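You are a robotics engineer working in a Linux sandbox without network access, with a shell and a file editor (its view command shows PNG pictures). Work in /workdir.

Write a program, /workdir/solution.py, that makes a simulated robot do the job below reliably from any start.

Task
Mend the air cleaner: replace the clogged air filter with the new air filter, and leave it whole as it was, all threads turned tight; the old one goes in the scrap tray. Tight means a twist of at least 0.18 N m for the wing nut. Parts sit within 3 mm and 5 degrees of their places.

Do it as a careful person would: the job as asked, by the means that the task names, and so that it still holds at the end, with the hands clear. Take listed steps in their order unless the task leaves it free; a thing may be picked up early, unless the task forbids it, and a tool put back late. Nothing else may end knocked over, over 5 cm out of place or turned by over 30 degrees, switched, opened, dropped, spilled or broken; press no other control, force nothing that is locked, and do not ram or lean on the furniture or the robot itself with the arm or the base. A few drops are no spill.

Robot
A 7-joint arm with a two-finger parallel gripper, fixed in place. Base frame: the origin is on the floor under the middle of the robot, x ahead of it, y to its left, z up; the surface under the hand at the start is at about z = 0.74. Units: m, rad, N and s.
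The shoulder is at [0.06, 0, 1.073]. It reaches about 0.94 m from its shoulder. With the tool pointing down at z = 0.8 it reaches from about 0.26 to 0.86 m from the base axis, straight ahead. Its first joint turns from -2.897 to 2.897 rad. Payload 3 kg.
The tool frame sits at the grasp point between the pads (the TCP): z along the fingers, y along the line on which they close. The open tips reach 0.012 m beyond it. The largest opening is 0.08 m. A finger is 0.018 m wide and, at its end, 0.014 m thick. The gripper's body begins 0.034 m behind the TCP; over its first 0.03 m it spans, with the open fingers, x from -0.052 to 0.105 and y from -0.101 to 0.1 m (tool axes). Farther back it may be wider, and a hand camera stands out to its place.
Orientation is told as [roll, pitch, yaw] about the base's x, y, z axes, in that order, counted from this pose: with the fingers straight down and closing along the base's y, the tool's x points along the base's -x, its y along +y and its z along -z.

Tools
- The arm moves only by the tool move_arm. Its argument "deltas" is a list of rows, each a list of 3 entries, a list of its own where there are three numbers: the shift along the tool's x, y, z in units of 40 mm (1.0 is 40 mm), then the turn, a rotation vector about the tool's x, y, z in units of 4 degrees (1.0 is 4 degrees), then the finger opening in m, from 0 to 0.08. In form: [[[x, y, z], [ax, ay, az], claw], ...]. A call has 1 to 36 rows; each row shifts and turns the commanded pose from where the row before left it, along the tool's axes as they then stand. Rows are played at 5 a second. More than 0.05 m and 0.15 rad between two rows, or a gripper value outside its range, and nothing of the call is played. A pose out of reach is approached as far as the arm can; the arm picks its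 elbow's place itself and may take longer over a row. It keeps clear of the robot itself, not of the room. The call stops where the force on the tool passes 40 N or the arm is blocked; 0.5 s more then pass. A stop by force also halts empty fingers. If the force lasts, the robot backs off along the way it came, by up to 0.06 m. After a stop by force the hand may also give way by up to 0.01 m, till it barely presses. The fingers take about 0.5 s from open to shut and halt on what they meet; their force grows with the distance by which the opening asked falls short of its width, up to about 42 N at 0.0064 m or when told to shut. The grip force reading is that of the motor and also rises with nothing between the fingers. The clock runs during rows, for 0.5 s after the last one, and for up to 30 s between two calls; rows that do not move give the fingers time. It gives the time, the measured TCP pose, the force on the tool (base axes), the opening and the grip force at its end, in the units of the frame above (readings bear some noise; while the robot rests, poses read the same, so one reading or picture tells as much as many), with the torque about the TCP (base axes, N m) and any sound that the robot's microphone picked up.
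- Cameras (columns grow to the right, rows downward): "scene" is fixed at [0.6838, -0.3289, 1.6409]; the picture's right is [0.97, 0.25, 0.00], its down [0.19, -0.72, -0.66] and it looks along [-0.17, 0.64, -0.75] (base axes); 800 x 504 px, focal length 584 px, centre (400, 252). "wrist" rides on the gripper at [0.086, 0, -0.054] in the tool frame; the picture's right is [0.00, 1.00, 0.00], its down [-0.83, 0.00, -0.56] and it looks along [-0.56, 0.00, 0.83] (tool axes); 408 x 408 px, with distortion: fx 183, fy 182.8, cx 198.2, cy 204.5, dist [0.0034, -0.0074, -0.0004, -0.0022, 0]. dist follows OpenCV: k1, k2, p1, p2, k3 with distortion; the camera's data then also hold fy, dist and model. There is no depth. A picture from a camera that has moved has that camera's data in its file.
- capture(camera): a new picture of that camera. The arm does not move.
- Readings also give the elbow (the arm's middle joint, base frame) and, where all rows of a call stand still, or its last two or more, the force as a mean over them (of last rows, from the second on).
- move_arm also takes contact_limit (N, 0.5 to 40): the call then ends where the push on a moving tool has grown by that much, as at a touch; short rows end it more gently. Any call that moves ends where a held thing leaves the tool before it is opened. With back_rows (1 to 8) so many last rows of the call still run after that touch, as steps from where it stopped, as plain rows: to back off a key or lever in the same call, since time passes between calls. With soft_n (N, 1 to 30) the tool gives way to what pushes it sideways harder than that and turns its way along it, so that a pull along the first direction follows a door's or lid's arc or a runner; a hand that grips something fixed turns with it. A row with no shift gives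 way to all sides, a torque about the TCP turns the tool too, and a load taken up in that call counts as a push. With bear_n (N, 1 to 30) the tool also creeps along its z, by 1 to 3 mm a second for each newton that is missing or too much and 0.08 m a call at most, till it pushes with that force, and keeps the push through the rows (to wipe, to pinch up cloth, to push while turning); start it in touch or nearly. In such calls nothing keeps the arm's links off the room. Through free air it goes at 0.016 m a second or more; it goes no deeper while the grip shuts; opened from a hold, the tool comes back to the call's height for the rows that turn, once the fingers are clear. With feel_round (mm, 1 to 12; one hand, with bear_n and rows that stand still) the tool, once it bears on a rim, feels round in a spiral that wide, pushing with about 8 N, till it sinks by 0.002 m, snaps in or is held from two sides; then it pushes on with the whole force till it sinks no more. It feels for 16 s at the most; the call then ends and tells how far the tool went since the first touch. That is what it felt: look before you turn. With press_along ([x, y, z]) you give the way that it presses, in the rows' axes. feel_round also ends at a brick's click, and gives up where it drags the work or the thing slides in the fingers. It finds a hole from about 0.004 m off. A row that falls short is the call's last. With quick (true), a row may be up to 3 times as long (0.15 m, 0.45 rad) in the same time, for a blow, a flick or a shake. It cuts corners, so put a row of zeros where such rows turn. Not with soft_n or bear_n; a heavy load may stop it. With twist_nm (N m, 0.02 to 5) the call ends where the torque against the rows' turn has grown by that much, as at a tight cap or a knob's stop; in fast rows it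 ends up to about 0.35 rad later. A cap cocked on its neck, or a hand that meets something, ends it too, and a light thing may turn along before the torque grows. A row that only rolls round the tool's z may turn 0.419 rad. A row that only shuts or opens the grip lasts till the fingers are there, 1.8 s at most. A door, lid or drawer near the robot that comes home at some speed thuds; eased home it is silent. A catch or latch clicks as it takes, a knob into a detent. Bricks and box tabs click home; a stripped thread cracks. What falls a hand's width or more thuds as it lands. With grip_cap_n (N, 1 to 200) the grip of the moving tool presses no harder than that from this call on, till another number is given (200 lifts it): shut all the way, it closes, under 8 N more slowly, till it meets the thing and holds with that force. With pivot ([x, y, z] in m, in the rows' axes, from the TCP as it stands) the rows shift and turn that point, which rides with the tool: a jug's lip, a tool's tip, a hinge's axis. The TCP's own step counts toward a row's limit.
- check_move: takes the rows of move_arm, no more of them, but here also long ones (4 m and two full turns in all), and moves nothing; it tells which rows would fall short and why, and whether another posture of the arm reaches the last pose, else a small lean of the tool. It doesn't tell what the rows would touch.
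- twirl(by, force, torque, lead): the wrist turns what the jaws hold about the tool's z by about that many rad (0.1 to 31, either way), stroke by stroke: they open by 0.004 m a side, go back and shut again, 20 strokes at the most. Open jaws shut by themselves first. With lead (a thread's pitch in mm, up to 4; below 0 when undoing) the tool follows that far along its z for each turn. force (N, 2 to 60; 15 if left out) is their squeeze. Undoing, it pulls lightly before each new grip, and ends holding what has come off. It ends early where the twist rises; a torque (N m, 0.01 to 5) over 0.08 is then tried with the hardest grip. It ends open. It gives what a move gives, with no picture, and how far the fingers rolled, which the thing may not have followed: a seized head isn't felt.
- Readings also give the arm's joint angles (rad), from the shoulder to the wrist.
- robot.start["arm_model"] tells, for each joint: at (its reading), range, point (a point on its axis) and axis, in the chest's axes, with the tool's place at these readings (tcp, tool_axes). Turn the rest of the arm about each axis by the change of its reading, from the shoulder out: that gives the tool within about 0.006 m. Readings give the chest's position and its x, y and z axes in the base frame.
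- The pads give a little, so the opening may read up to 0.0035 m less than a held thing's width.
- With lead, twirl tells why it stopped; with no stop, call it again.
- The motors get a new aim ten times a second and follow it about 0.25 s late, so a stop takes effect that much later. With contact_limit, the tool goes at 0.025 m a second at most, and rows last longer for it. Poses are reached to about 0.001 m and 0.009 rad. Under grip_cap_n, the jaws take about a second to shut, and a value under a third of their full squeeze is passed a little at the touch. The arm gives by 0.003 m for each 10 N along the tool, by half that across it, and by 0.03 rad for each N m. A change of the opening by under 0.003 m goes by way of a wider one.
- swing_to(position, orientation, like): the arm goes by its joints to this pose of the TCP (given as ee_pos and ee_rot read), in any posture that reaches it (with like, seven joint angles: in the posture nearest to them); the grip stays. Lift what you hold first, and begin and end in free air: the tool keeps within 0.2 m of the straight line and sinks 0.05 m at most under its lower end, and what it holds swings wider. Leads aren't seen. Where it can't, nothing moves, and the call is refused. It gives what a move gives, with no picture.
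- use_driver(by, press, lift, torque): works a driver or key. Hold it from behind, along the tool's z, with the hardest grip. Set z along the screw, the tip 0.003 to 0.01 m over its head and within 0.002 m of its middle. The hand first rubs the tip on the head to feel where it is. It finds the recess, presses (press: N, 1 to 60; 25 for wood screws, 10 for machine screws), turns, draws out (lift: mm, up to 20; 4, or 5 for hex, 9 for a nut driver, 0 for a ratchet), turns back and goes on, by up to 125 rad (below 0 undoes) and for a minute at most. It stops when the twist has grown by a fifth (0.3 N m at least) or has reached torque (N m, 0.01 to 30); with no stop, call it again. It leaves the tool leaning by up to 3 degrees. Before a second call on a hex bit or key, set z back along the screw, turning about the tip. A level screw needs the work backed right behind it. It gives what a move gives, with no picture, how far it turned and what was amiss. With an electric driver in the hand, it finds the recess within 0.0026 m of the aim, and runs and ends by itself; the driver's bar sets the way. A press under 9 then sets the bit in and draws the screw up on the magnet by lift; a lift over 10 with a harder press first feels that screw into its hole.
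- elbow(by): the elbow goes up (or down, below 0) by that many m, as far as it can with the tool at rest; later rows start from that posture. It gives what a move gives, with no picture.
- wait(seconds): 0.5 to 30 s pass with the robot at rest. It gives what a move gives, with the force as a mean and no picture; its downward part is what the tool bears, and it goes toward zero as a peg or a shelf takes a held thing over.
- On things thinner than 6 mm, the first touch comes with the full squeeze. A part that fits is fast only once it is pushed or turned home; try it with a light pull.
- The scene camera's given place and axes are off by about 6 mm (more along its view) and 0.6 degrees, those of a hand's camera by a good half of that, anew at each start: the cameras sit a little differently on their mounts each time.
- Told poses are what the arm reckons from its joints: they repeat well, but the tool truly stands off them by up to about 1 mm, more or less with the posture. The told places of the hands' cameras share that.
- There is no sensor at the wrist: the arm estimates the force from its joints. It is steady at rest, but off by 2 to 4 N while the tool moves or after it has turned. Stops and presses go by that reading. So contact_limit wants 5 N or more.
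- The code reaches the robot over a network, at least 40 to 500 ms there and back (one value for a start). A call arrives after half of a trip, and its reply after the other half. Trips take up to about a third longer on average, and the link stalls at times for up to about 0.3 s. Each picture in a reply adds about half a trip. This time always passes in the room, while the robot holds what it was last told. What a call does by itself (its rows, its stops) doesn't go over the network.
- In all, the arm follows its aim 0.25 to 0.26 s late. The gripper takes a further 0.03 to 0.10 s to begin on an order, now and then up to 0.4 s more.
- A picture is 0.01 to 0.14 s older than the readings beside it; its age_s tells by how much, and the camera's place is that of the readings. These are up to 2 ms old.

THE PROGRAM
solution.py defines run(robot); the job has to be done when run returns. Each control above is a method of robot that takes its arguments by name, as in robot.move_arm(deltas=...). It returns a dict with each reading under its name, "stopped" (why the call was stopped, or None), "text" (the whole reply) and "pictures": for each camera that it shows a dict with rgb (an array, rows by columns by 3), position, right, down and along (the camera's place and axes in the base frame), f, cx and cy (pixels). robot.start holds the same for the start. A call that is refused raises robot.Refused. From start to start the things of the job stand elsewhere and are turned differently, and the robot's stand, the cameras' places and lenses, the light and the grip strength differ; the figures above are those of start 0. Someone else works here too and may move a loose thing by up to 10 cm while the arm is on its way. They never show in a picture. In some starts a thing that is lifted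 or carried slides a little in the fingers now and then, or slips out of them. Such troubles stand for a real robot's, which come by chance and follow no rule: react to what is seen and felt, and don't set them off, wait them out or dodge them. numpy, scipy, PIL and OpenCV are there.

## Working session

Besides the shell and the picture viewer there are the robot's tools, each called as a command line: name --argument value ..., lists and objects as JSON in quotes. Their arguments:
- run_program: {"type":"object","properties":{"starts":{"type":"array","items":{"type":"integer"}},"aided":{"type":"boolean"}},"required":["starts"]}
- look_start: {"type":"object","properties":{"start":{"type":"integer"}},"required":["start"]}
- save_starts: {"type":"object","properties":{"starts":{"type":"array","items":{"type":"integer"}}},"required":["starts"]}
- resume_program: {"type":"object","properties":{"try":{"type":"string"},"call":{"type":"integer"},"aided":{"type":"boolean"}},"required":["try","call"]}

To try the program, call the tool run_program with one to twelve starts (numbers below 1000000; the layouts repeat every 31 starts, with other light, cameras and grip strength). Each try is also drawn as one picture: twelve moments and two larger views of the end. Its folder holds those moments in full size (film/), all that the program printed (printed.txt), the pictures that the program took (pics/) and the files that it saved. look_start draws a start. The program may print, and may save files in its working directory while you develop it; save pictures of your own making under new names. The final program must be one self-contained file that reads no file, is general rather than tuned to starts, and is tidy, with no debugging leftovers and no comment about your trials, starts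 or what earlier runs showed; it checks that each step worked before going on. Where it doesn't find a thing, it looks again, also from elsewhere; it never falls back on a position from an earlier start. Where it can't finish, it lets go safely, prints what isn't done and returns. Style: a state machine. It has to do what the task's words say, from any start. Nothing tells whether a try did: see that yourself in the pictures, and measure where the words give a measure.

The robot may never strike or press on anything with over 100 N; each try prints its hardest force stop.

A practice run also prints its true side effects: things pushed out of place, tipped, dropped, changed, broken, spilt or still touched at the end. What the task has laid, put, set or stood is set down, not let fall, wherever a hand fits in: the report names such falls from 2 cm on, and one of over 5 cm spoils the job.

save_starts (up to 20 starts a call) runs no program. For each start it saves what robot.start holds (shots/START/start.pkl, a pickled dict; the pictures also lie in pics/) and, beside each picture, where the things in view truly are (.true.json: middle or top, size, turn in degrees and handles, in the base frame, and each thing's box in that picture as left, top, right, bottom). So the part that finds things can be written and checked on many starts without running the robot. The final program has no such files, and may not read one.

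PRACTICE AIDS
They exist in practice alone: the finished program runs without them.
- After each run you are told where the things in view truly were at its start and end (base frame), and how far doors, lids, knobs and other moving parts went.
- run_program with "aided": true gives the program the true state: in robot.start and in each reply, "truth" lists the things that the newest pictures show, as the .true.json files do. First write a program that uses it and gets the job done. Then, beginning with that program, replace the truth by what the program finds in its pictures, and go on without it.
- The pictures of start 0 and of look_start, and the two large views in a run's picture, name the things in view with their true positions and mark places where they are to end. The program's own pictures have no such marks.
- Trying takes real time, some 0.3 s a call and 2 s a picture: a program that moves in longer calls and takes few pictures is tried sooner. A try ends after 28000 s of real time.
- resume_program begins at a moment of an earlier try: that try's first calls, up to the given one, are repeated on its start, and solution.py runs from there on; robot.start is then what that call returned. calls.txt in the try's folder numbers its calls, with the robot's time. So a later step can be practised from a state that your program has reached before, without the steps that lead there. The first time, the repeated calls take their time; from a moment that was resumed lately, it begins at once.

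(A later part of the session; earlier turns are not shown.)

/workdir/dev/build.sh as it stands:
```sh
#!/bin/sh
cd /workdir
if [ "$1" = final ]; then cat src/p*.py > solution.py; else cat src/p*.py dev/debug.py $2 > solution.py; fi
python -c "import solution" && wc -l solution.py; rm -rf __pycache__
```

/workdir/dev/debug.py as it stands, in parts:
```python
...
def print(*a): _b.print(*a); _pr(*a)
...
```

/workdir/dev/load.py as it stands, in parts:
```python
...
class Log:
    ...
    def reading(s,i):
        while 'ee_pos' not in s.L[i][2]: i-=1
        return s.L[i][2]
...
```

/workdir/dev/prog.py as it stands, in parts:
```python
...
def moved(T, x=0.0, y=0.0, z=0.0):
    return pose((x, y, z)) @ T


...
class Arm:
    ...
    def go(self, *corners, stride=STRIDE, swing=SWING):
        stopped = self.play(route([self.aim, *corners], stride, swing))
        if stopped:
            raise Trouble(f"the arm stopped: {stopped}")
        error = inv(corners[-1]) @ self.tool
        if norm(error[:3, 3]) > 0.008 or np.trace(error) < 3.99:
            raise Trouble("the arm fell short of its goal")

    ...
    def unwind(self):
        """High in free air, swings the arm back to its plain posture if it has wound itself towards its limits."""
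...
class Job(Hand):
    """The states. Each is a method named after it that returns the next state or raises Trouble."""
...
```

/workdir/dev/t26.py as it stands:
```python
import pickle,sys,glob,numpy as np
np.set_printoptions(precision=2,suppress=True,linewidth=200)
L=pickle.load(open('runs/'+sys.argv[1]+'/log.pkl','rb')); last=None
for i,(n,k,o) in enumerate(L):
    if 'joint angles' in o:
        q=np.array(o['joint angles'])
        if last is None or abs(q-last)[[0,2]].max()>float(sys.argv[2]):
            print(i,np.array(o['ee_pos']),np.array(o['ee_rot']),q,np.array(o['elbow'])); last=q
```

```bash
cd /workdir && cat src/p1.py src/p2.py
```

```text
"""Replaces the filter of a small engine's air cleaner.

A state machine takes off the wing nut and the cover, puts the clogged filter in the scrap tray, fits the new
filter and the cover, and runs the nut down tight. Each state first looks where its part is, so it can be entered
again after a slip or after somebody has moved a thing. Poses are 4 x 4 matrices in the base frame (m, rad).
"""
from contextlib import suppress
from copy import copy
from dataclasses import dataclass, replace
from enum import Enum
from itertools import product

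import cv2
import numpy as np
from numpy.linalg import inv, norm
from scipy.optimize import least_squares
from scipy.spatial.transform import Rotation


class Trouble(Exception):
    """A step has not worked."""


# ---------------------------------------------------------------------------------------------------- geometry

DOWN = np.diag([-1.0, 1.0, -1.0])
ALL_ROUND = tuple(np.arange(24) * np.pi / 12)


def pose(position=(0, 0, 0), rotation=np.eye(3)):
    T = np.eye(4)
    T[:3, :3], T[:3, 3] = rotation, position
    return T


def turn(x=0.0, y=0.0, z=0.0):
    return cv2.Rodrigues(np.array([x, y, z], float))[0]


def moved(T, x=0.0, y=0.0, z=0.0):
    return pose((x, y, z)) @ T


def apply(T, points):
    return np.asarray(points) @ T[:3, :3].T + T[:3, 3]


def wrap(angle, period=2 * np.pi):
    return (angle + period / 2) % period - period / 2


def bearing(vector):
    return np.arctan2(vector[1], vector[0])


def heading(yaw):
    return np.array([np.cos(yaw), np.sin(yaw), 0.0])


def apart(A, B):
    """Level distance between two poses."""
    return norm(A[:2, 3] - B[:2, 3])


def tilt(T):
    return np.arccos(np.clip(T[2, 2], -1, 1))


def lathe(*rings, sides=48):
    """Points on rings, given as (radius, height), about the z axis."""
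    a = np.linspace(0, 2 * np.pi, sides, endpoint=False)
    return np.vstack([np.c_[r * np.cos(a), r * np.sin(a), np.full(sides, h)] for r, h in rings])


def grid(*axes):
    return np.stack(np.meshgrid(*axes, indexing="ij"), -1).reshape(-1, len(axes)).astype(float)


def span(low, high, step):
    return np.linspace(low, high, int(np.ceil((high - low) / step - 1e-6)) + 1)


def border(x, y, z, step):
    """Points round a level rectangle."""
    return np.vstack([grid(span(*x, step), y, [z]), grid(x, span(*y, step)[1:-1], [z])])


# ------------------------------------------------------------------------------------------------ things' shapes

WIDE_OPEN, FINGER_PLAY = 0.08, 0.016
BENCH = 0.74
SEAT = BENCH + 0.075
STUD_TIP = SEAT + 0.086
THREAD_PITCH = 0.001
THREAD_START = STUD_TIP - 0.003   # the nut's foot when it rests on the first turn of the thread


@dataclass(frozen=True)
class Grip:
    """A way to hold a part, with the fingers closing across its bore."""
    width: float
    height: float        # of the TCP over the part's foot
    squeeze: float
    spins: tuple = ALL_ROUND   # of the hand about the bore

    @property
    def opening(self):
        return min(self.width + FINGER_PLAY, WIDE_OPEN)


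@dataclass(frozen=True, eq=False)
class Part:
    """A part that goes on the stud. Its frame is in the middle of its foot, with z along its bore."""
    name: str
    colour: str
    pieces: tuple        # convex pieces, each as its corners
    radius: float
    height: float
    seat: float          # height of its foot when fitted
    grips: tuple         # the usual one first, then those for a part that has fallen over
    stances: tuple = (0, np.pi / 2)   # the leans at which it can rest
    reversible: bool = False

    @property
    def grip(self):
        return self.grips[0]

    @property
    def corners(self):
        return np.vstack(self.pieces)

    @property
    def solids(self):
        return [((0, 0), (0, 0), (min(piece[:, 2]), max(piece[:, 2])), max(abs(piece[:, 0]))) for piece in self.pieces]

    def middle(self, T):
        return apply(T, (0, 0, self.height / 2))

    def about(self, middle, rotation):
        """Its pose with its middle at a point."""
        return pose(middle, rotation) @ pose((0, 0, -self.height / 2))

    def resting(self, point, rotation):
        """Its pose on a level surface, with its middle over a point of that surface."""
        T = self.about(point, rotation)
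        return moved(T, z=point[2] - apply(T, self.corners)[:, 2].min())


WING = np.array([(x, y, z) for x, z in ((0.006, 0.001), (0.012, 0.004), (0.019, 0.012), (0.019, 0.021),
                                        (0.013, 0.021), (0.006, 0.011)) for y in (-0.0017, 0.0017)])
NUT_SHAPE = (lathe((0.0068, 0), (0.0068, 0.0105), sides=16), WING, WING * [-1, 1, 1])
NUT_TOP = (lathe((0.0068, 0.0105), sides=16), *(wing[i:i + 4] for wing in NUT_SHAPE[1:] for i in (6, 8)))
NUT_UNDERSIDE = (lathe((0.0068, 0), sides=16), *(wing[i:i + 4] for wing in NUT_SHAPE[1:] for i in (0, 2)))
COVER_SHAPE = (lathe((0.038, 0), (0.038, 0.056), (0.034, 0.06)), lathe((0.023, 0.056), (0.023, 0.075), (0.021, 0.077)))
COVER_ABOVE_BASE = tuple(np.maximum(piece, [-1, -1, 0.011]) for piece in COVER_SHAPE)
FILTER_SHAPE = (lathe((0.028, 0), (0.028, 0.052)),)

NUT = Part("wing nut", "steel", NUT_SHAPE, 0.019, 0.021, SEAT + 0.077,
           (Grip(0.0125, 0.015, 60, (0, np.pi)), Grip(0.0375, 0.016, 20, (-np.pi / 2, np.pi / 2))),
           stances=(0, np.pi / 2, 2.0, np.pi))
COVER = Part("cover", "red", COVER_SHAPE, 0.038, 0.077, SEAT, (Grip(0.0455, 0.074, 30), Grip(0.074, 0.004, 30)))
NEW_FILTER = Part("new filter", "orange", FILTER_SHAPE, 0.028, 0.052, SEAT, (Grip(0.0555, 0.0535, 20),), reversible=True)
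OLD_FILTER = replace(NEW_FILTER, name="clogged filter", colour="sooty")
OLD_FILTER_TOP = replace(OLD_FILTER, colour="brown", pieces=(lathe((0.028, 0.049), (0.028, 0.051)),))


def coloured_pieces(part, T):
    """What shows a part's colour: the nut's flanks mirror what it stands on, and the base hides the cover's foot."""
    if part is NUT and abs(T[2, 2]) > 0.76:
        return NUT_TOP if T[2, 2] > 0 else NUT_UNDERSIDE
    if part is COVER and abs(T[2, 3] - SEAT) < 0.005:
        return COVER_ABOVE_BASE
    return part.pieces


# Solids are (x range, y range, z range, radius by which the plan is widened).
# The engine's frame is on the bench under the stud, with y towards the block and x towards the fan.
ENGINE_SOLIDS = (
    ((0, 0), (0, 0), (0.08, 0.161), 0.004),                # stud
    ((0, 0), (0, 0), (0.069, 0.081), 0.0425),              # base of the air cleaner
    ((0, 0), (0, 0.07), (0.01, 0.07), 0.02),               # elbow and carburettor
    ((0.02, 0.05), (0.06, 0.087), (0.03, 0.11), 0.003),    # fuel hose
    ((-0.1, 0.16), (0.075, 0.2), (0, 0.006), 0),           # foot plate
    ((-0.037, 0.086), (0.087, 0.187), (0, 0.156), 0),      # block and tank
    ((0.042, 0.042), (0.137, 0.137), (0.15, 0.168), 0.019),  # fuel cap
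    ((-0.092, -0.037), (0.097, 0.177), (0.03, 0.1), 0),    # fins
    ((-0.105, -0.09), (0.11, 0.164), (0.04, 0.092), 0),    # cylinder head
    ((0.07, 0.118), (0.083, 0.191), (0, 0.114), 0),        # fan housing
    ((0.085, 0.143), (0.088, 0.102), (0.092, 0.116), 0),   # starter handle
)
TRAY_X, TRAY_Y, TRAY_RIM, TRAY_FLOOR = 0.075, 0.065, 0.032, 0.004
TRAY_SOLIDS = tuple(wall for s in (-1, 1) for wall in (
    ((s * TRAY_X, s * TRAY_X), (-TRAY_Y, TRAY_Y), (0, TRAY_RIM), 0.002),
    ((-TRAY_X, TRAY_X), (s * TRAY_Y, s * TRAY_Y), (0, TRAY_RIM), 0.002)))
# The leaflet's frame is in the middle of its front foot; it leans back along y.
LEAFLET_X, LEAFLET_TOP, LEAFLET_LEAN = 0.21, 0.265, 0.5
LEAFLET_SOLIDS = tuple(((-LEAFLET_X, LEAFLET_X), (LEAFLET_LEAN * z, 0.19), (z, z + 0.045), 0)
                       for z in np.arange(0, LEAFLET_TOP, 0.045))


def leaflet_face(xs, zs):
    points = grid(xs, [0], zs)
    points[:, 1] = LEAFLET_LEAN * points[:, 2]
    return points


# A pattern lists (points, colour, weight): the points should show that colour, or not show it if the weight is below 0.
ENGINE_PATTERN = (
    (border((-0.028, 0.078), (0.095, 0.18), 0.155, 0.02), "pale", 1),
    (grid([0.088, 0.096], [0.09, 0.1], [0.05, 0.07]), "red", 0.5),
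    *((border((-0.1 + d, 0.16 - d), (0.075 + d, 0.2 - d), 0.006, 0.015), "blue", -np.sign(d))
      for d in (-0.008, -0.003, 0.003, 0.008)))
TRAY_PATTERN = (
    (grid([-0.04, 0, 0.04], [-0.035, 0, 0.035], [TRAY_RIM]), "blue", -0.5),
    *((border((d - TRAY_X, TRAY_X - d), (d - TRAY_Y, TRAY_Y - d), TRAY_RIM, 0.025), "blue", -np.sign(d))
      for d in (-0.012, -0.003, 0.003, 0.012)))
LEAFLET_PATTERN = (
    (leaflet_face(span(-0.2, 0.2, 0.04), [0.006, 0.02]), "blue", -1),
    (leaflet_face([-0.202, 0.202], [0.01, 0.03, 0.05]), "blue", -0.5),
    (leaflet_face([-0.22, 0.22], [0, 0.01, 0.02]), "blue", 0.5),
    (grid(span(-0.2, 0.2, 0.04), [-0.02, -0.006], [0]), "blue", 1),
    (leaflet_face(span(-0.17, 0.17, 0.07), span(0.04, 0.23, 0.05)), "print", 1))


# ------------------------------------------------------------------------------------------------------ vision

def blur(image, sigma):
    return cv2.GaussianBlur(image, (0, 0), sigma)


def background(image):
    """A map of values from -1 to 1, without its small things."""
    return cv2.medianBlur(np.clip(128 * image + 128, 0, 255).astype(np.uint8), 61) / np.float32(128) - 1


def sample(image, px):
    """Bilinear lookup at pixel positions of any shape; 0 outside the picture."""
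    rows = np.asarray(px, np.float32).reshape(-1, px.shape[-2], 2) if px.size else ()
    values = [cv2.remap(image, rows[i:i + 30000], None, cv2.INTER_LINEAR) for i in range(0, len(rows), 30000)]
    return np.concatenate(values or [[]]).reshape(px.shape[:-1] + image.shape[2:])


def fingers(opening):
    """The two fingers as convex pieces in the tool frame."""
    tip = grid([-0.01, 0.01], [0, 0.015], [-0.01, 0.012])
    root = np.vstack([tip[tip[:, 2] < 0], grid([-0.012, 0.012], [0.002, 0.031], [-0.036])])
    return [(piece + [0, opening / 2, 0]) * [1, side, 1] for piece in (tip, root) for side in (-1, 1)]


class View:
    """An undistorted picture with its camera's pose and its colour maps (1 yes, -1 no, 0 can't tell)."""

    def __init__(self, picture, mount=np.eye(4), tool=None, opening=0.0):
        f, cx, cy = picture["f"], picture["cx"], picture["cy"]
        rgb = np.asarray(picture["rgb"], np.float32)
        if "dist" in picture:
            lens, ideal = (np.array([[f, 0, cx], [0, fy, cy], [0, 0, 1]]) for fy in (picture.get("fy", f), f))
            lookup = cv2.initUndistortRectifyMap(lens, np.asarray(picture["dist"], float), None, ideal,
                                                 rgb.shape[1::-1], cv2.CV_32FC1)
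            rgb = cv2.remap(rgb, *lookup, cv2.INTER_LINEAR, borderMode=cv2.BORDER_REPLICATE)
        axes = Rotation.from_matrix(np.c_[picture["right"], picture["down"], picture["along"]]).as_matrix()
        self.f, self.centre = f, np.array([cx, cy]) - 0.5
        self.told = pose(picture["position"], axes)
        self.pose = self.told @ mount
        self.visible = np.ones(rgb.shape[:2], np.float32)
        if tool is None:
            pixels = rgb[::4, ::4].reshape(-1, 3) + 1
            order = np.argsort(pixels[:, 2] / pixels[:, 0])
            white = np.median(pixels[order[len(order) // 7:len(order) // 3]], 0)
        else:
            palm = grid([-0.02, 0.021], [-0.1, 0.1], [-0.06, -0.036])
            self.visible -= self.silhouette([apply(tool, piece) for piece in fingers(opening) + [palm]], margin=3)
            white = np.median(rgb[-8:].reshape(-1, 3), 0) + 1
        self.rgb = rgb * (white.mean() / white)
        self.colours, self.contrasts = self.colour_maps()

    def colour_maps(self):
        """Per colour, the map that tells it and the map in which its edges are placed."""
        r, g, b = cv2.split(blur(self.rgb, 0.7))
        warm, yellow = np.log((r + 8) / (g + 8)), np.log((g + 8) / (b + 8))
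        blue = -warm - yellow
        light = np.log((r + g + b) / 3 + 8)
        bench = blue >= min(0.15, blue.max())
        light -= np.median(light[bench])
        red = np.minimum(warm - 0.42, 0.42 * warm - yellow) / 0.12
        orange = np.minimum.reduce([yellow - 0.33, yellow - 0.42 * warm, warm + 0.05]) / 0.1
        dull = 0.4 - np.maximum(warm, yellow)
        gleam = np.maximum(light - background(light), 0)
        ground = background(np.where(warm > 0.25, np.median(blue[bench]), blue))
        stands_out = (ground - blue + 0.2 * gleam - 0.09) / 0.08
        scores = {
            "red": red,
            "orange": orange,
            "steel": np.minimum.reduce([stands_out, (0.25 - warm) / 0.1, -orange]),
            "brown": np.minimum(-blue - 0.24, dull) / 0.08,
            "sooty": np.minimum(-blue - 0.14 * light - 0.28, dull) / 0.08,
            "blue": (blue - 0.11) / 0.08,
            "pale": np.minimum(light + 0.1, 0.25 - abs(blue + 0.12)) / 0.1,
            "print": (blur(abs(blur(light, 1) - blur(light, 3)), 6) - 0.03) / 0.02,
        }
        contrasts = {"red": r - 1.5 * g - 2 * np.maximum(g - b - 10, 0), "orange": 0.3 * r + g - 1.5 * b,
                     "steel": -3 * abs(r - b), "brown": 3 * (r - b).clip(0), "sooty": 20 * scores["sooty"].clip(-3, 2)}
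        return {name: np.clip(score, -1, 1) for name, score in scores.items()}, contrasts

    def project(self, points):
        q = (np.asarray(points) - self.pose[:3, 3]) @ self.pose[:3, :3]
        return self.f * q[..., :2] / np.maximum(q[..., 2:], 0.01) + self.centre

    def at_height(self, px, z):
        """The point at height z that a pixel shows."""
        eye, ray = self.pose[:3, 3], self.pose[:3, :3] @ np.append((px - self.centre) / self.f, 1)
        return eye + ray * (z - eye[2]) / min(ray[2], -0.01)

    def scale(self, point):
        """Pixels to the metre at a point."""
        return self.f / max((point - self.pose[:3, 3]) @ self.pose[:3, 2], 0.01)

    def shows(self, colour, points):
        return sample(self.colours[colour] * self.visible, self.project(points))

    def silhouette(self, pieces, margin=0):
        mask = np.zeros(self.visible.shape, np.uint8)
        for piece in pieces:
            if ((piece - self.pose[:3, 3]) @ self.pose[:3, 2]).max() > 0.01:
                cv2.fillConvexPoly(mask, cv2.convexHull(self.project(piece).round().astype(np.int32)), 1)
        return cv2.dilate(mask, np.ones((2 * margin + 1, 2 * margin + 1), np.uint8))

    def without(self, pieces, margin=2):
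        """This view, blind where it shows the given convex pieces."""
        view = copy(self)
        view.visible = self.visible * (1 - self.silhouette(pieces, margin))
        return view

    def blobs(self, colour):
        """Middle and area of each patch of a colour."""
        mask = (blur(self.colours[colour], 1) * self.visible > 0).astype(np.uint8)
        _, _, stats, middles = cv2.connectedComponentsWithStats(mask)
        return zip(middles[1:], stats[1:, cv2.CC_STAT_AREA])

    def outline(self, part, T):
        """The visible outline of a part: points in its frame, their pixels and the outward normals there."""
        hulls = []
        for piece in coloured_pieces(part, T):
            px = self.project(apply(T, piece))
            order = cv2.convexHull(px.astype(np.float32), returnPoints=False)[:, 0]
            sides = np.roll(px[order], -1, 0) - px[order]
            lengths = norm(sides, axis=1) + 1e-9
            hulls.append((piece[order], px[order], sides[:, ::-1] * [1, -1] / lengths[:, None], lengths))
        found = []
        for k, (corners, _, normals, lengths) in enumerate(hulls):
            ends = np.cumsum(lengths)
            along = np.linspace(0, ends[-1], int(np.clip(ends[-1] / 2, 12, 200)), endpoint=False)
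            i = np.searchsorted(ends, along, side="right")
            left = ((ends[i] - along) / lengths[i])[:, None]
            points = corners[i] * left + np.roll(corners, -1, 0)[i] * (1 - left)
            px = self.project(apply(T, points))
            keep = sample(self.visible, px) > 0.99
            for _, other, other_normals, _ in hulls[:k] + hulls[k + 1:]:
                keep &= (px @ other_normals.T - (other * other_normals).sum(1)).max(1) > 0.5
            found.append((points[keep], px[keep], normals[i][keep]))
        return [np.vstack(column) for column in zip(*found)]

    def edges(self, part, T, reach):
        """The outline, with each pixel moved to the strongest edge within reach."""
        points, px, normals = self.outline(part, T)
        steps = np.arange(-reach - 1, reach + 1.01, 0.25)
        lines = px[:, None] + steps[:, None] * normals[:, None]
        values = sample(self.contrasts[part.colour], lines)
        fall = (values[:, :-8] - values[:, 8:]) * (sample(self.visible, lines)[:, 8:] > 0.99)
        best = fall.argmax(1)
        keep = (fall.max(1) > 12) & (best > 0) & (best < fall.shape[1] - 1)
        return points[keep], (px + steps[4:-4][best][:, None] * normals)[keep], normals[keep]

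    def support(self, part, T):
        """The share of a part's outline that has its colour inside and another outside."""
        _, px, normals = self.outline(part, T)
        scale = self.scale(T[:3, 3])
        inside, outside = px - normals * (0.8 + 0.05 * part.radius * scale), px + normals * (1.6 + 0.002 * scale)
        good = (sample(self.colours[part.colour], inside) > 0) & (sample(self.colours[part.colour], outside) < 0)
        return good.sum() / max(len(good), min(2 * part.radius * scale, 100), 10)


def fit(views, part, place, spread, reaches=(8, 4, 2)):
    """Fits a part's outline to the edges. place(x) is its pose; x is expected within about spread of 0."""
    spread = np.asarray(spread, float)
    x = np.zeros(len(spread))

    def misfit(x, matches):
        T = place(x * spread)
        return np.concatenate([x] + [((view.project(apply(T, points)) - px) * normals).sum(1)
                                     for view, (points, px, normals) in zip(views, matches)])

    for reach in reaches:
        T = place(x * spread)
        matches = [view.edges(part, T, reach) for view in views]
        x = least_squares(misfit, x, loss="soft_l1", f_scale=0.5, ftol=1e-4, max_nfev=30, args=(matches,)).x
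    return place(x * spread)


# How far a guess may be shifted along the base's axes and turned about them.
RESTING = 0.02, 0.02, 0, 0, 0, 0.3
SPINNING = 0.0003, 0.0003, 0, 0, 0, 0.3
THREADED = 0.001, 0.001, 0.01, 0, 0, 0
FREE = 0.02, 0.02, 0.02, 0.3, 0.3, 0.3


def refine(views, part, guess, freedom):
    """Shifts and turns a guess until it fits the pictures. Returns the pose and its support."""
    middle = part.middle(guess)
    reach = max(3, 0.14 * part.grip.width * views[0].scale(middle) + 2)
    T = fit(views, part, lambda x: part.about(middle + x[:3], turn(*x[3:]) @ guess[:3, :3]), freedom,
            (1.4 * reach, 0.7 * reach, 2))
    return T, np.mean([view.support(part, T) for view in views])


def recognise(views, part, guesses, freedom, tries):
    """Refines the guesses that cover the part's colour best. Returns the best pose and its support."""
    def covered(T):
        points = apply(T, np.vstack([0.8 * piece + 0.2 * piece.mean(0) for piece in coloured_pieces(part, T)]))
        return np.mean([view.shows(part.colour, points) for view in views])

    found = [refine(views, part, T, freedom) for T in sorted(guesses, key=covered)[-tries:] if covered(T) > -0.5]
    return max(found, key=lambda fitted: fitted[1], default=(None, 0.0))


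def match(views, pattern, places):
    """How well (-1 to 1) the views show a pattern at each of the places (x, y, z, yaw)."""
    cos, sin = np.cos(places[:, 3:]), np.sin(places[:, 3:])
    total = 0
    for points, colour, weight in pattern:
        x, y, z = points.T
        world = np.stack([cos * x - sin * y, sin * x + cos * y, 0 * cos + z], -1) + places[:, None, :3]
        total += weight * sum(view.shows(colour, world).mean(1) for view in views)
    return total / len(views) / sum(abs(weight) for _, _, weight in pattern)


def search(views, pattern, middle, reach, yaws, step=0.02):
    """The pose within reach of a point at which a pattern matches best, from coarse to fine, and its score."""
    shifts = span(-reach, reach, step)
    places = grid(shifts, shifts, [0], yaws) + [*middle, 0]
    cell = np.array([step * (reach > 0), step * (reach > 0), 0, yaws[1] - yaws[0]])
    around = np.unique(grid(*[(-1, 0, 1)] * 4) * cell, axis=0)
    for shrink, kept in ((2, 30), (3, 10), (5, 5), (8, 3), (16, 1)):
        best = places[np.argsort(-match(views, pattern, places))[:kept]]
        places = (best[:, None] + around / shrink).reshape(-1, 4)
    scores = match(views, pattern, places)
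    best = places[scores.argmax()]
    return pose(best[:3], turn(z=best[3])), scores.max()


def find_closed_cleaner(view):
    """The best guess at the fitted cover's pose in one picture, and its support."""
    best = None, 0.0
    for px, area in view.blobs(COVER.colour):
        middle = view.at_height(px, SEAT + COVER.height / 2)
        if norm(middle[:2]) < 0.95 and 0.3 < area / (2 * COVER.radius * view.scale(middle)) ** 2 < 3:
            best = max(best, refine([view], COVER, pose((*middle[:2], SEAT)), RESTING), key=lambda found: found[1])
    return best


def calibrate(views, guess):
    """Fits the hand camera's mounting error and the cover's place to views of the fitted cover."""
    def place(x):
        for view in views:
            view.pose = view.told @ pose(x[:3], turn(*x[3:6]))
        return moved(guess, x[6], x[7])

    T = fit(views, COVER, place, [0.0015] * 3 + [0.003] * 3 + [0.02] * 2, (14, 10, 5, 2.5, 2))
    return inv(views[0].told) @ views[0].pose, T
```

```bash
cd /workdir && cat dev/debug.py dev/x_cur.py dev/t28.py dev/ed.py; ls runs | tail -20; ls shots | wc -l
```

```text
# ---- dev appendix
import pickle as _pk, traceback as _tb, time as _time, functools as _ft
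np.set_printoptions(precision=4, suppress=True, linewidth=220)
_STD=('t','ee_pos','ee_rot','ft_force','moment','gripper_width','grip_force','joint angles','elbow','chest position','chest axes',"joints allow a turn about the tool's z of",'mean force','stops so far')
import builtins as _b, io as _io
_out=_io.StringIO()
def _pr(*a): _b.print(*a,file=_out)
def print(*a): _b.print(*a); _pr(*a)
def _f(x):
    if isinstance(x,np.ndarray) and x.shape==(4,4): return f"<{x[:3,3]} yaw {np.degrees(bearing(x[:3,0])):.1f} tilt {np.degrees(tilt(x)):.1f}>"
    if isinstance(x,Part): return x.name
    if isinstance(x,View): return 'view'
    if isinstance(x,(float,np.floating)): return f'{x:.4f}'
    if isinstance(x,(tuple,list)): return '('+', '.join(map(_f,x))+')' if len(x)<4 else f'[{len(x)}]'
    return str(x)[:70].replace('\n',' ')
class _Spy:
    def __init__(s,r): s.r=r; s.start=r.start; s.Refused=r.Refused; s.log=[('start',{},r.start)]
    def __getattr__(s,name):
        def call(**kw):
            try: o=getattr(s.r,name)(**kw)
            except s.Refused as e:
                s.log.append((name,kw,{'refused':str(e)})); _pr('   REFUSED',name,e); raise
            s.log.append((name,kw,o)); n=len(s.log)-1
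            if name=='capture':
                _pr(f'   #{n} pic {kw["camera"]}',' '.join(f"{t['name'].split()[0]}:{t['centre']}y{t['yaw']}t{t['tilt']}" for t in o.get('truth',[]) if t['name'] not in('scrap','air cleaner leaflet')))
            elif 'ee_pos' in o:
                extra=[l[:200] for l in o['text'].split('\n') if l.split(':')[0] not in _STD]
                _pr(f'   #{n} t{o["t"]:.0f} r{len(kw.get("deltas",[]))}',{k:v for k,v in kw.items() if k!='deltas'} or '',o['ee_pos'],o['ee_rot'],'F',o['ft_force'],'Mz',o['moment'][2],'w',o['gripper_width'],'q7',o['joint angles'][6],*extra)
            else: _pr(f'   #{n}',name,o['text'][:400])
            return {k:v for k,v in o.items() if k!='truth'}
        return call
def _trace(owner,name,post=None):
    fn=owner[name] if isinstance(owner,dict) else getattr(owner,name)
    @_ft.wraps(fn)
    def w(*a,**k):
        t=_time.process_time(); r=fn(*a,**k)
        if name=='search': a=[n for n,v in globals().items() if v is a[1]]
        _pr(f' {name}({", ".join(_f(x) for x in a if not isinstance(x,(Hand,Room,View)))}) -> {_f(r)} {post(*a) if post else ""} [{_time.process_time()-t:.1f}s]')
        return r
    if isinstance(owner,dict): owner[name]=w
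    else: setattr(owner,name,w)
for _n in ('search','calibrate','find_closed_cleaner'): _trace(globals(),_n)
for _n in ('find_fitted','sightings','find_tumbled'): _trace(Room,_n)
for _n in ('choose','lower','examine'): _trace(Hand,_n)
for _n in ('check_hold',): _trace(Hand,_n,lambda s,*a:_f(s.hold))
for _n in ('lift',): _trace(Hand,_n,lambda s,*a:_f(s.hold))
for _s in list(State)[:-1]: _trace(Job,_s.name.lower(),lambda *a:'=========')
_refine=refine
def refine(views,part,guess,freedom):
    r=_refine(views,part,guess,freedom)
    if _tb.extract_stack(limit=2)[0].name=='take': _pr(' follow',_f(guess),_f(r))
    return r
_recognise=recognise
def recognise(views,part,guesses,freedom,tries):
    r=_recognise(views,part,guesses,freedom,tries)
    if freedom is not RESTING: _pr(' recognise',_f(r))
    return r
_run=run
def run(robot):
    spy=_Spy(robot)
    try: _run(spy)
    except Exception: _pr(_tb.format_exc()); print('CRASH',_tb.format_exc()[-300:])
    open('trace.txt','w').write(_out.getvalue())
    if 'replay' in type(robot).__dict__: return
    for _,_,o in spy.log:
        if 'pictures' in o: o['pictures']={c:{k:v for k,v in p.items() if k!='rgb'} for c,p in o['pictures'].items()}
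    _pk.dump(spy.log,open('log.pkl','wb'))
def _run(robot):
    j=Job(robot); a=j.arm
    def p(t): print(t,a.reading['ee_pos'],a.reading['ee_rot'][2],a.reading['joint angles'],a.reading['elbow'],a.reading['stopped'] or '')
    p('start')
    for k in range(2):
        try: a.reading=robot.elbow(by=0.2); p('elbow')
        except robot.Refused as e: print(e)
    b=bearing(a.aim[:3,3]-SHOULDER)
    try: a.go(hand_pose((*(SHOULDER+0.56*heading(b))[:2],a.aim[2,3]),a.yaw))
    except Trouble as e: print(e)
    p('out'); a.unwind(); p('unwind')
import pickle,sys,glob,numpy as np
np.set_printoptions(precision=2,suppress=True,linewidth=200)
rows=[]
for d in glob.glob('/workdir/shots/*'):
    o=pickle.load(open(d+'/start.pkl','rb')); rows.append((int(d.split('/')[-1]),o))
for d in glob.glob('/workdir/runs/040*'):
    o=pickle.load(open(d+'/log.pkl','rb'))[0][2]; rows.append((int(d.split('start')[-1]),o))
for n,o in sorted(rows,key=lambda r:(r[0]%31,r[0])):
    p=np.array(o['ee_pos']); print(n%31,n,p,'r %.2f b %.2f'%(np.hypot(p[0]-.06,p[1]),np.arctan2(p[1],p[0]-.06)),o['ee_rot'][2],np.array(o['joint angles']))
def sub(p,*pairs):
    p='/workdir/src/'+p if '/' not in p else p
    s=open(p).read()
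    for a,b in pairs:
        assert s.count(a)==1,(p,a,s.count(a))
        s=s.replace(a,b)
    open(p,'w').write(s)
040_start49
040_start50
040_start51
040_start52
040_start53
040_start54
041_start45
041_start55
041_start56
041_start57
041_start58
041_start59
041_start60
041_start61
041_start62
041_start63
041_start64
041_start65
042_start45
042_start61
31
```

```bash
cd /workdir && ls runs/042_start45 runs/042_start45/film runs/041_start45/film; cat runs/042_start45/printed.txt; cat runs/042_start61/printed.txt; head -c 2500 runs/041_start61/trace.txt; python - <<'E'
import pickle
o=pickle.load(open('runs/042_start45/log.pkl','rb'))[0][2]
print({k:v for k,v in o.items() if k not in('truth','text')})
E
```

```text
runs/041_start45/film:
00_0s.png
01_6s.png
02_8s.png
03_14s.png
04_19s.png
05_28s.png
06_33s.png
07_42s.png
08_47s.png
09_57s.png
10_62s.png
11_70s.png

runs/042_start45:
calls.txt
film
film.png
log.pkl
pics
printed.txt
solution.py
trace.txt

runs/042_start45/film:
00_0s.png
01_0s.png
02_0s.png
03_0s.png
04_0s.png
05_0s.png
06_5s.png
07_5s.png
08_5s.png
09_5s.png
10_5s.png
11_5s.png
start [-0.1475, 0.3621, 1.1774] 0.0 [1.098, -0.679, 0.763, 2.232, 0.452, 1.452, 1.679] [-0.0599, -0.109, 1.356] 
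elbow [-0.1475, 0.3621, 1.1774] 0.0 [1.098, -0.679, 0.763, 2.232, 0.452, 1.452, 1.679] [-0.0599, -0.109, 1.356] 
elbow [-0.1475, 0.362, 1.1774] 0.0 [1.098, -0.679, 0.763, 2.232, 0.452, 1.452, 1.679] [-0.0599, -0.109, 1.356] 
out [-0.2182, 0.4864, 1.1769] 0.0 [0.215, -0.969, 1.258, 1.728, 0.915, 1.737, 1.477] [-0.197, 0.0241, 1.273] 
unwind [-0.2182, 0.4864, 1.1769] 0.0 [0.215, -0.969, 1.258, 1.728, 0.915, 1.737, 1.477] [-0.197, 0.0241, 1.273] 
start [-0.1652, 0.3758, 1.1982] 0.0 [1.089, -0.604, 0.787, 2.126, 0.415, 1.477, 1.738] [-0.053, -0.0892, 1.366] 
elbow [-0.1652, 0.3758, 1.1982] 0.0 [1.089, -0.604, 0.787, 2.126, 0.415, 1.477, 1.738] [-0.053, -0.0892, 1.366] 
elbow [-0.1652, 0.3758, 1.1982] 0.0 [1.089, -0.604, 0.787, 2.126, 0.415, 1.477, 1.738] [-0.053, -0.0892, 1.366] 
out [-0.2285, 0.4808, 1.1976] 0.002 [0.22, -0.944, 1.246, 1.676, 0.895, 1.77, 1.51] [-0.192, 0.0238, 1.28] 
unwind [-0.2285, 0.4808, 1.1976] 0.002 [0.22, -0.944, 1.246, 1.676, 0.895, 1.77, 1.51] [-0.192, 0.0238, 1.28] 
   #1 t1 r1  [-0.1652, 0.3758, 1.1982] [0.0, 0.0, 0.0] F [0.4, -0.1, -0.2] Mz 0.0 w 0.0801 q7 1.738
   REFUSED swing_to it found no way there; nothing moved
   #3 pic scene new:[0.183, 0.497, 0.766]y115.0t0 air:[0.187, 0.628, 0.853]y0.0t0 wing:[0.187, 0.628, 0.902]y0.0t0
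 find_closed_cleaner() -> (<[0.1884 0.629  0.815 ] yaw -1.9 tilt 0.0>, 0.9538)  [0.0s]
   #4 t5 r15  [-0.0092, 0.4869, 1.1547] [0.002, -0.002, 0.606] F [-2.9, -0.5, -1.8] Mz -0.03 w 0.0801 q7 0.244 out of reach, approached as far as the arm can: row 7 (row 7: the arm would meet the robot's body; short by 0.01 m and 0.035 rad)
While trying to find the air cleaner: the arm fell short of its goal.
   #5 t6 r1  [-0.0097, 0.4866, 1.1548] [0.002, -0.004, 0.602] F [-2.8, -0.5, -1.7] Mz 0.0 w 0.0801 q7 0.248
   #6 t7 r1  [-0.0097, 0.4866, 1.1548] [0.002, -0.004, 0.602] F [-2.9, -0.5, -1.8] Mz -0.01 w 0.0801 q7 0.248
   REFUSED swing_to it found no way there; nothing moved
   #8 t8 r1  [-0.0097, 0.4866, 1.1548] [0.002, -0.004, 0.602] F [-2.8, -0.5, -1.7] Mz -0.03 w 0.0801 q7 0.248
   REFUSED swing_to it found no way there; nothing moved
   #10 pic scene new:[0.183, 0.497, 0.766]y115.0t0 air:[0.187, 0.628, 0.853]y0.0t0 wing:[0.187, 0.628, 0.902]y0.0t0
 find_closed_cleaner() -> (<[0.1886 0.6289 0.815 ] yaw -2.0 tilt 0.0>, 0.9231)  [0.0s]
   #11 t10 r10  [-0.0097, 0.4866, 1.1548] [0.002, -0.004, 0.602] F [-2.9, -0.8, -1.5] Mz -0.02 w 0.0801 q7 0.248 out of reach, approached as far as the arm can: row 2 (row 2: the arm would meet the robot's body; short by 0.031 m and 0.087 rad)
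While trying to find the air cleaner: the arm fell short of its goal.
   #12 t10 r1  [-0.0097, 0.4866, 1.1548] [0.002, -0.004, 0.602] F [-2.9, -0.8, -1.3] Mz -0.02 w 0.0801 q7 0.248
   #13 t11 r1  [-0.0097, 0.4866, 1.1548] [0.002, -0.004, 0.602] F [-2.9, -0.6, -1.2] Mz -0.02 w 0.0801 q7 0.248
   REFUSED swing_to it found no way there; nothing moved
   #15 t13 r1  [-0.0097, 0.4866, 1.1548] [0.002, -0.004, 0.602] F [-2.8, -0.6, -1.4] Mz -0.03 w 0.0801 q7 0.248
   REFUSED swing_to it found no way there; nothing moved
   #17 pic scene new:[0.183, 0.497, 0.766]y115.0t0 air:[0.187, 0.628, 0.853]y0.0t0 wing:[0.187, 0.628, 0.902]y0.0t0
 find_closed_cleaner() -> (<[0.1884 0.629  0.815 ] yaw -1.7 tilt 0.0>, 0.9375)  [0.0s]
   #18 t14 r10  [-0.0097, 0.4866, 1.1548] [0.002, -0.004, 0.602] F [-2.8, -0.7, -1.0] Mz -0.02 w 0.0801 q7 0.248 out of reach, approached as far as the arm can: row 2 (row 2: the arm would meet the robot's body; short {'stopped': None, 't': 0.0, 'ee_pos': [-0.1475, 0.3621, 1.1774], 'ee_rot': [0.0, 0.0, 0.0], 'ft_force': [0.0, 0.0, 0.0], 'moment': [0.0, 0.0, 0.0], 'gripper_width': 0.08, 'grip_force': 0.1, 'joint angles': [1.098, -0.679, 0.763, 2.232, 0.452, 1.452, 1.679], 'elbow': [-0.0599, -0.109, 1.356], 'chest position': [-0.0, 0.0001, 1.0733], 'chest axes': [[1.0, 0.0, 0.0], [0.0, 1.0, 0.0], [0.0, 0.0, 1.0]], 'pictures': {'scene': {'position': array([0.6735, 0.1391, 1.6037]), 'right': array([0.5935, 0.8048, 0.    ]), 'down': array([ 0.5816, -0.4289, -0.6913]), 'along': array([-0.5563,  0.4103, -0.7226]), 'f': 624.4, 'cx': 400.0, 'cy': 252.0, 'age_s': 0.033}, 'wrist': {'position': array([-0.2335,  0.3615,  1.2316]), 'right': array([9.e-04, 1.e+00, 9.e-04]), 'down': array([ 0.8269, -0.0013,  0.5623]), 'along': array([ 5.623e-01,  3.000e-04, -8.269e-01]), 'f': 183.0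, 'cx': 198.2, 'cy': 204.5, 'fy': 182.8, 'dist': array([ 0.0034, -0.0074, -0.0004, -0.0022,  0.    ]), 'model': 'radial', 'age_s': 0.044}}, 'arm_model': {'at': [1.09799, -0.67946, 0.76236, 2.23175, 0.45152, 1.45159, 1.67953], 'range': [[-2.86234, 2.86234], [-1.72788, 1.72788], [-2.86234, 2.86234], [0.10472, 3.03687], [-2.86234, 2.86234], [-0.57596, 3.12414], [-3.64774, 2.07694]], 'point': [[0.06, 0.0, 0.0], [0.06, 0.0, 0.0], [-0.0304, -0.1768, 0.2458], [-0.06, -0.1095, 0.2833], [-0.138, 0.2744, 0.3114], [-0.138, 0.2744, 0.3114], [-0.1475, 0.3619, 0.2044]], 'axis': [[0.0, 0.0, 1.0], [-0.8903, 0.4555, 0.0], [-0.2862, -0.5594, 0.778], [-0.8886, -0.1489, -0.4339], [-0.1073, 0.9871, -0.1188], [-0.9941, -0.1082, -0.0007], [0.0007, 0.0002, -1.0]], 'slides': [False, False, False, False, False, False, False], 'tcp': [-0.1474, 0.362, 0.1044], 'tool_axes': [[-1.0, 0.0003, -0.0007], [0.0003, 1.0, 0.0002], [0.0007, 0.0002, -1.0]]}}
```

look_start --start 61

```text
t: 0.0
ee_pos: [-0.1652, 0.3758, 1.1982]
ee_rot: [0.0, 0.0, 0.0]
ft_force: [0.0, 0.0, 0.0]
moment: [0.0, 0.0, 0.0]
gripper_width: 0.0801
grip_force: 0.0
joint angles: [1.089, -0.604, 0.787, 2.126, 0.415, 1.477, 1.738]
elbow: [-0.053, -0.0892, 1.366]
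chest position: [0.0, -0.0001, 1.073]
chest axes: [[1.0, 0.0, 0.0], [0.0, 1.0, 0.0], [0.0, 0.0, 1.0]]
pictures: runs/043_start61/pics/000_scene.png, runs/043_start61/pics/000_wrist.png
```

View /workdir/runs/042_start61/film.png

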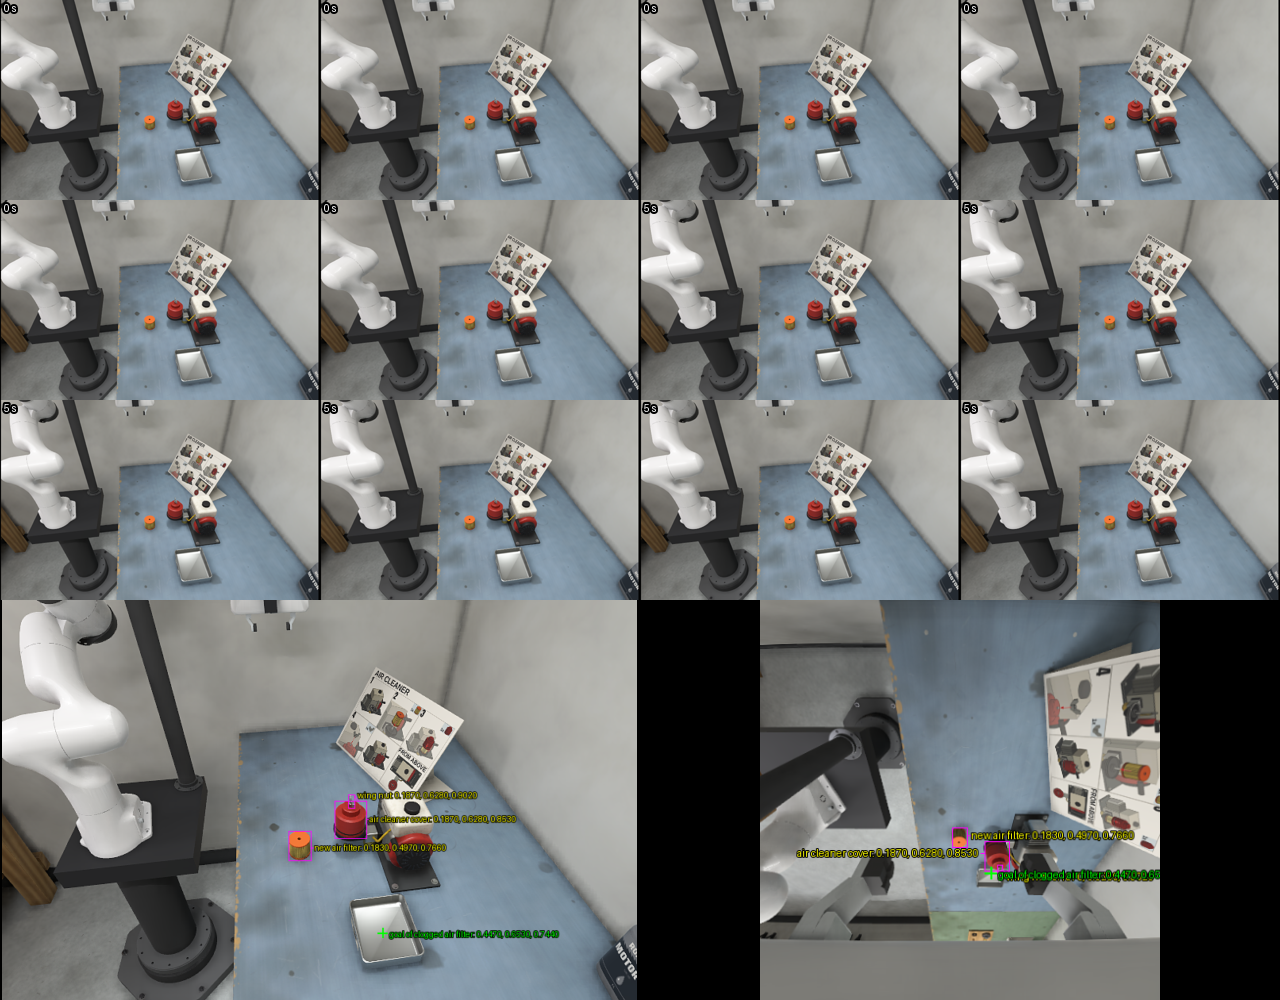

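```bash
cd /workdir && cat runs/043_start61/pics/000_scene.json; echo; cat runs/043_start61/pics/000_wrist.json; python - <<'E'
from PIL import Image
a=Image.open('runs/043_start61/pics/000_scene.png').convert('RGB');b=Image.open('runs/043_start61/pics/000_wrist.png').convert('RGB')
c=Image.new('RGB',(1208,504));c.paste(a,(0,0));c.paste(b,(800,0));c.save('dev/a.png')
E
```

```text
{"position": [0.8779, 0.4489, 1.5185], "right": [0.1448, 0.9895, 0.0], "down": [0.6394, -0.0936, -0.7632], "along": [-0.7551, 0.1105, -0.6462], "f": 481.5, "cx": 400.0, "cy": 252.0, "age_s": 0.077}
{"position": [-0.2504, 0.3763, 1.2506], "right": [-0.0001, 1.0, -0.0005], "down": [0.8267, 0.0003, 0.5626], "along": [0.5626, -0.0003, -0.8267], "f": 183.0, "cx": 198.2, "cy": 204.5, "fy": 182.8, "dist": [0.0034, -0.0074, -0.0004, -0.0022, 0], "model": "radial", "age_s": 0.092}
```

View /workdir/dev/a.png

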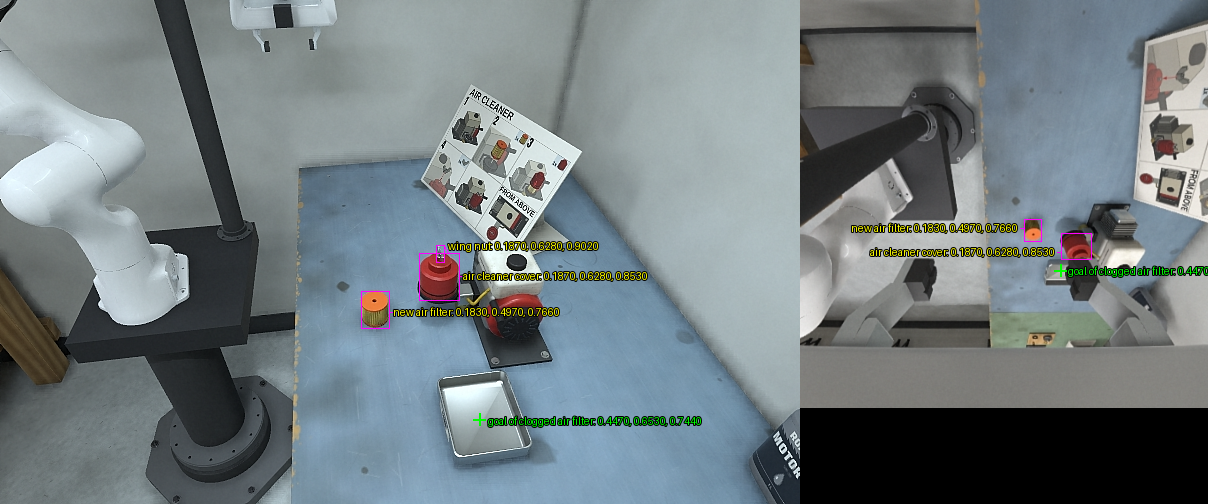

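```bash
cd /workdir && python - <<'E'
import json,numpy as np
for cam,px in (('scene',(234,231)),('wrist',(122,124))):
    c=json.load(open(f'runs/043_start61/pics/000_{cam}.json'))
    d=np.array(c['right'])*(px[0]-c['cx'])/c['f']+np.array(c['down'])*(px[1]-c['cy'])/c['f']+np.array(c['along'])
    p=np.array(c['position']); print(p+d*(0.74-p[2])/d[2])
E
grep -E "^   #[0-9]+ t" runs/041_start61/trace.txt | head -3 | cut -c1-200; python dev/t26.py runs/041_start61 1 2>&1 | head -8;  python dev/t28.py | awk '{print}' | grep -E "b (1\.[5-9]|2\.)"
```

```text
[-0.18002703  0.16114002  0.74      ]
[-0.15579697  0.17812854  0.74      ]
   #1 t1 r1  [-0.1652, 0.3758, 1.1982] [0.0, 0.0, 0.0] F [0.4, -0.1, -0.2] Mz 0.0 w 0.0801 q7 1.738
   #4 t5 r15  [-0.0092, 0.4869, 1.1547] [0.002, -0.002, 0.606] F [-2.9, -0.5, -1.8] Mz -0.03 w 0.0801 q7 0.244 out of reach, approached as far as the arm can: row 7 (row 7: the arm would meet the robo
   #5 t6 r1  [-0.0097, 0.4866, 1.1548] [0.002, -0.004, 0.602] F [-2.8, -0.5, -1.7] Mz 0.0 w 0.0801 q7 0.248
Traceback (most recent call last):
  File "/workdir/dev/t26.py", line 3, in <module>
    L=pickle.load(open('runs/'+sys.argv[1]+'/log.pkl','rb')); last=None
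                  ~~~~^^^^^^^^^^^^^^^^^^^^^^^^^^^^^^^^^^^^^
FileNotFoundError: [Errno 2] No such file or directory: 'runs/runs/041_start61/log.pkl'
8 8 [-0.17  0.45  1.16] r 0.51 b 2.04 0.0 [ 2.03 -0.16  0.01  2.02  0.    1.29  2.04]
13 13 [-0.03  0.39  1.15] r 0.40 b 1.79 0.0 [ 1.16 -0.6   0.51  2.36  0.29  1.33  1.52]
14 14 [0.05 0.51 1.12] r 0.51 b 1.60 0.0 [ 1.03 -0.18  0.53  2.12  0.1   1.18  1.52]
14 45 [-0.15  0.36  1.18] r 0.42 b 2.09 0.0 [ 1.1  -0.68  0.76  2.23  0.45  1.45  1.68]
18 18 [-0.01  0.5   1.17] r 0.50 b 1.71 0.0 [ 0.64 -0.35  0.94  2.02  0.29  1.34  1.48]
20 20 [-0.06  0.49  1.18] r 0.51 b 1.82 0.0 [ 0.87 -0.28  0.84  1.97  0.21  1.36  1.65]
22 53 [-0.16  0.46  1.09] r 0.51 b 2.02 0.002 [ 1.65 -0.14  0.35  2.17  0.05  1.1   1.98]
```

```bash
cd /workdir && cat > dev/x_cur.py <<'E'
def _run(robot):
    j=Job(robot); a=j.arm
    def p(t): print(t,a.reading['ee_pos'],a.reading['ee_rot'][2],a.reading['joint angles'],a.reading['elbow'],a.reading['stopped'] or '')
    p('start')
    for k in range(5):
        q=a.reading['joint angles']
        a.unwind(); p('unwind')
        if abs(a.reading['joint angles'][0]-q[0])>0.1: break
        try: a.go(moved(a.aim,x=0.033,z=0.033),stride=0.049)
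        except Trouble as e: print(e)
        p('step')
E
dev/build.sh dev dev/x_cur.py
```

```text
1488 solution.py
```

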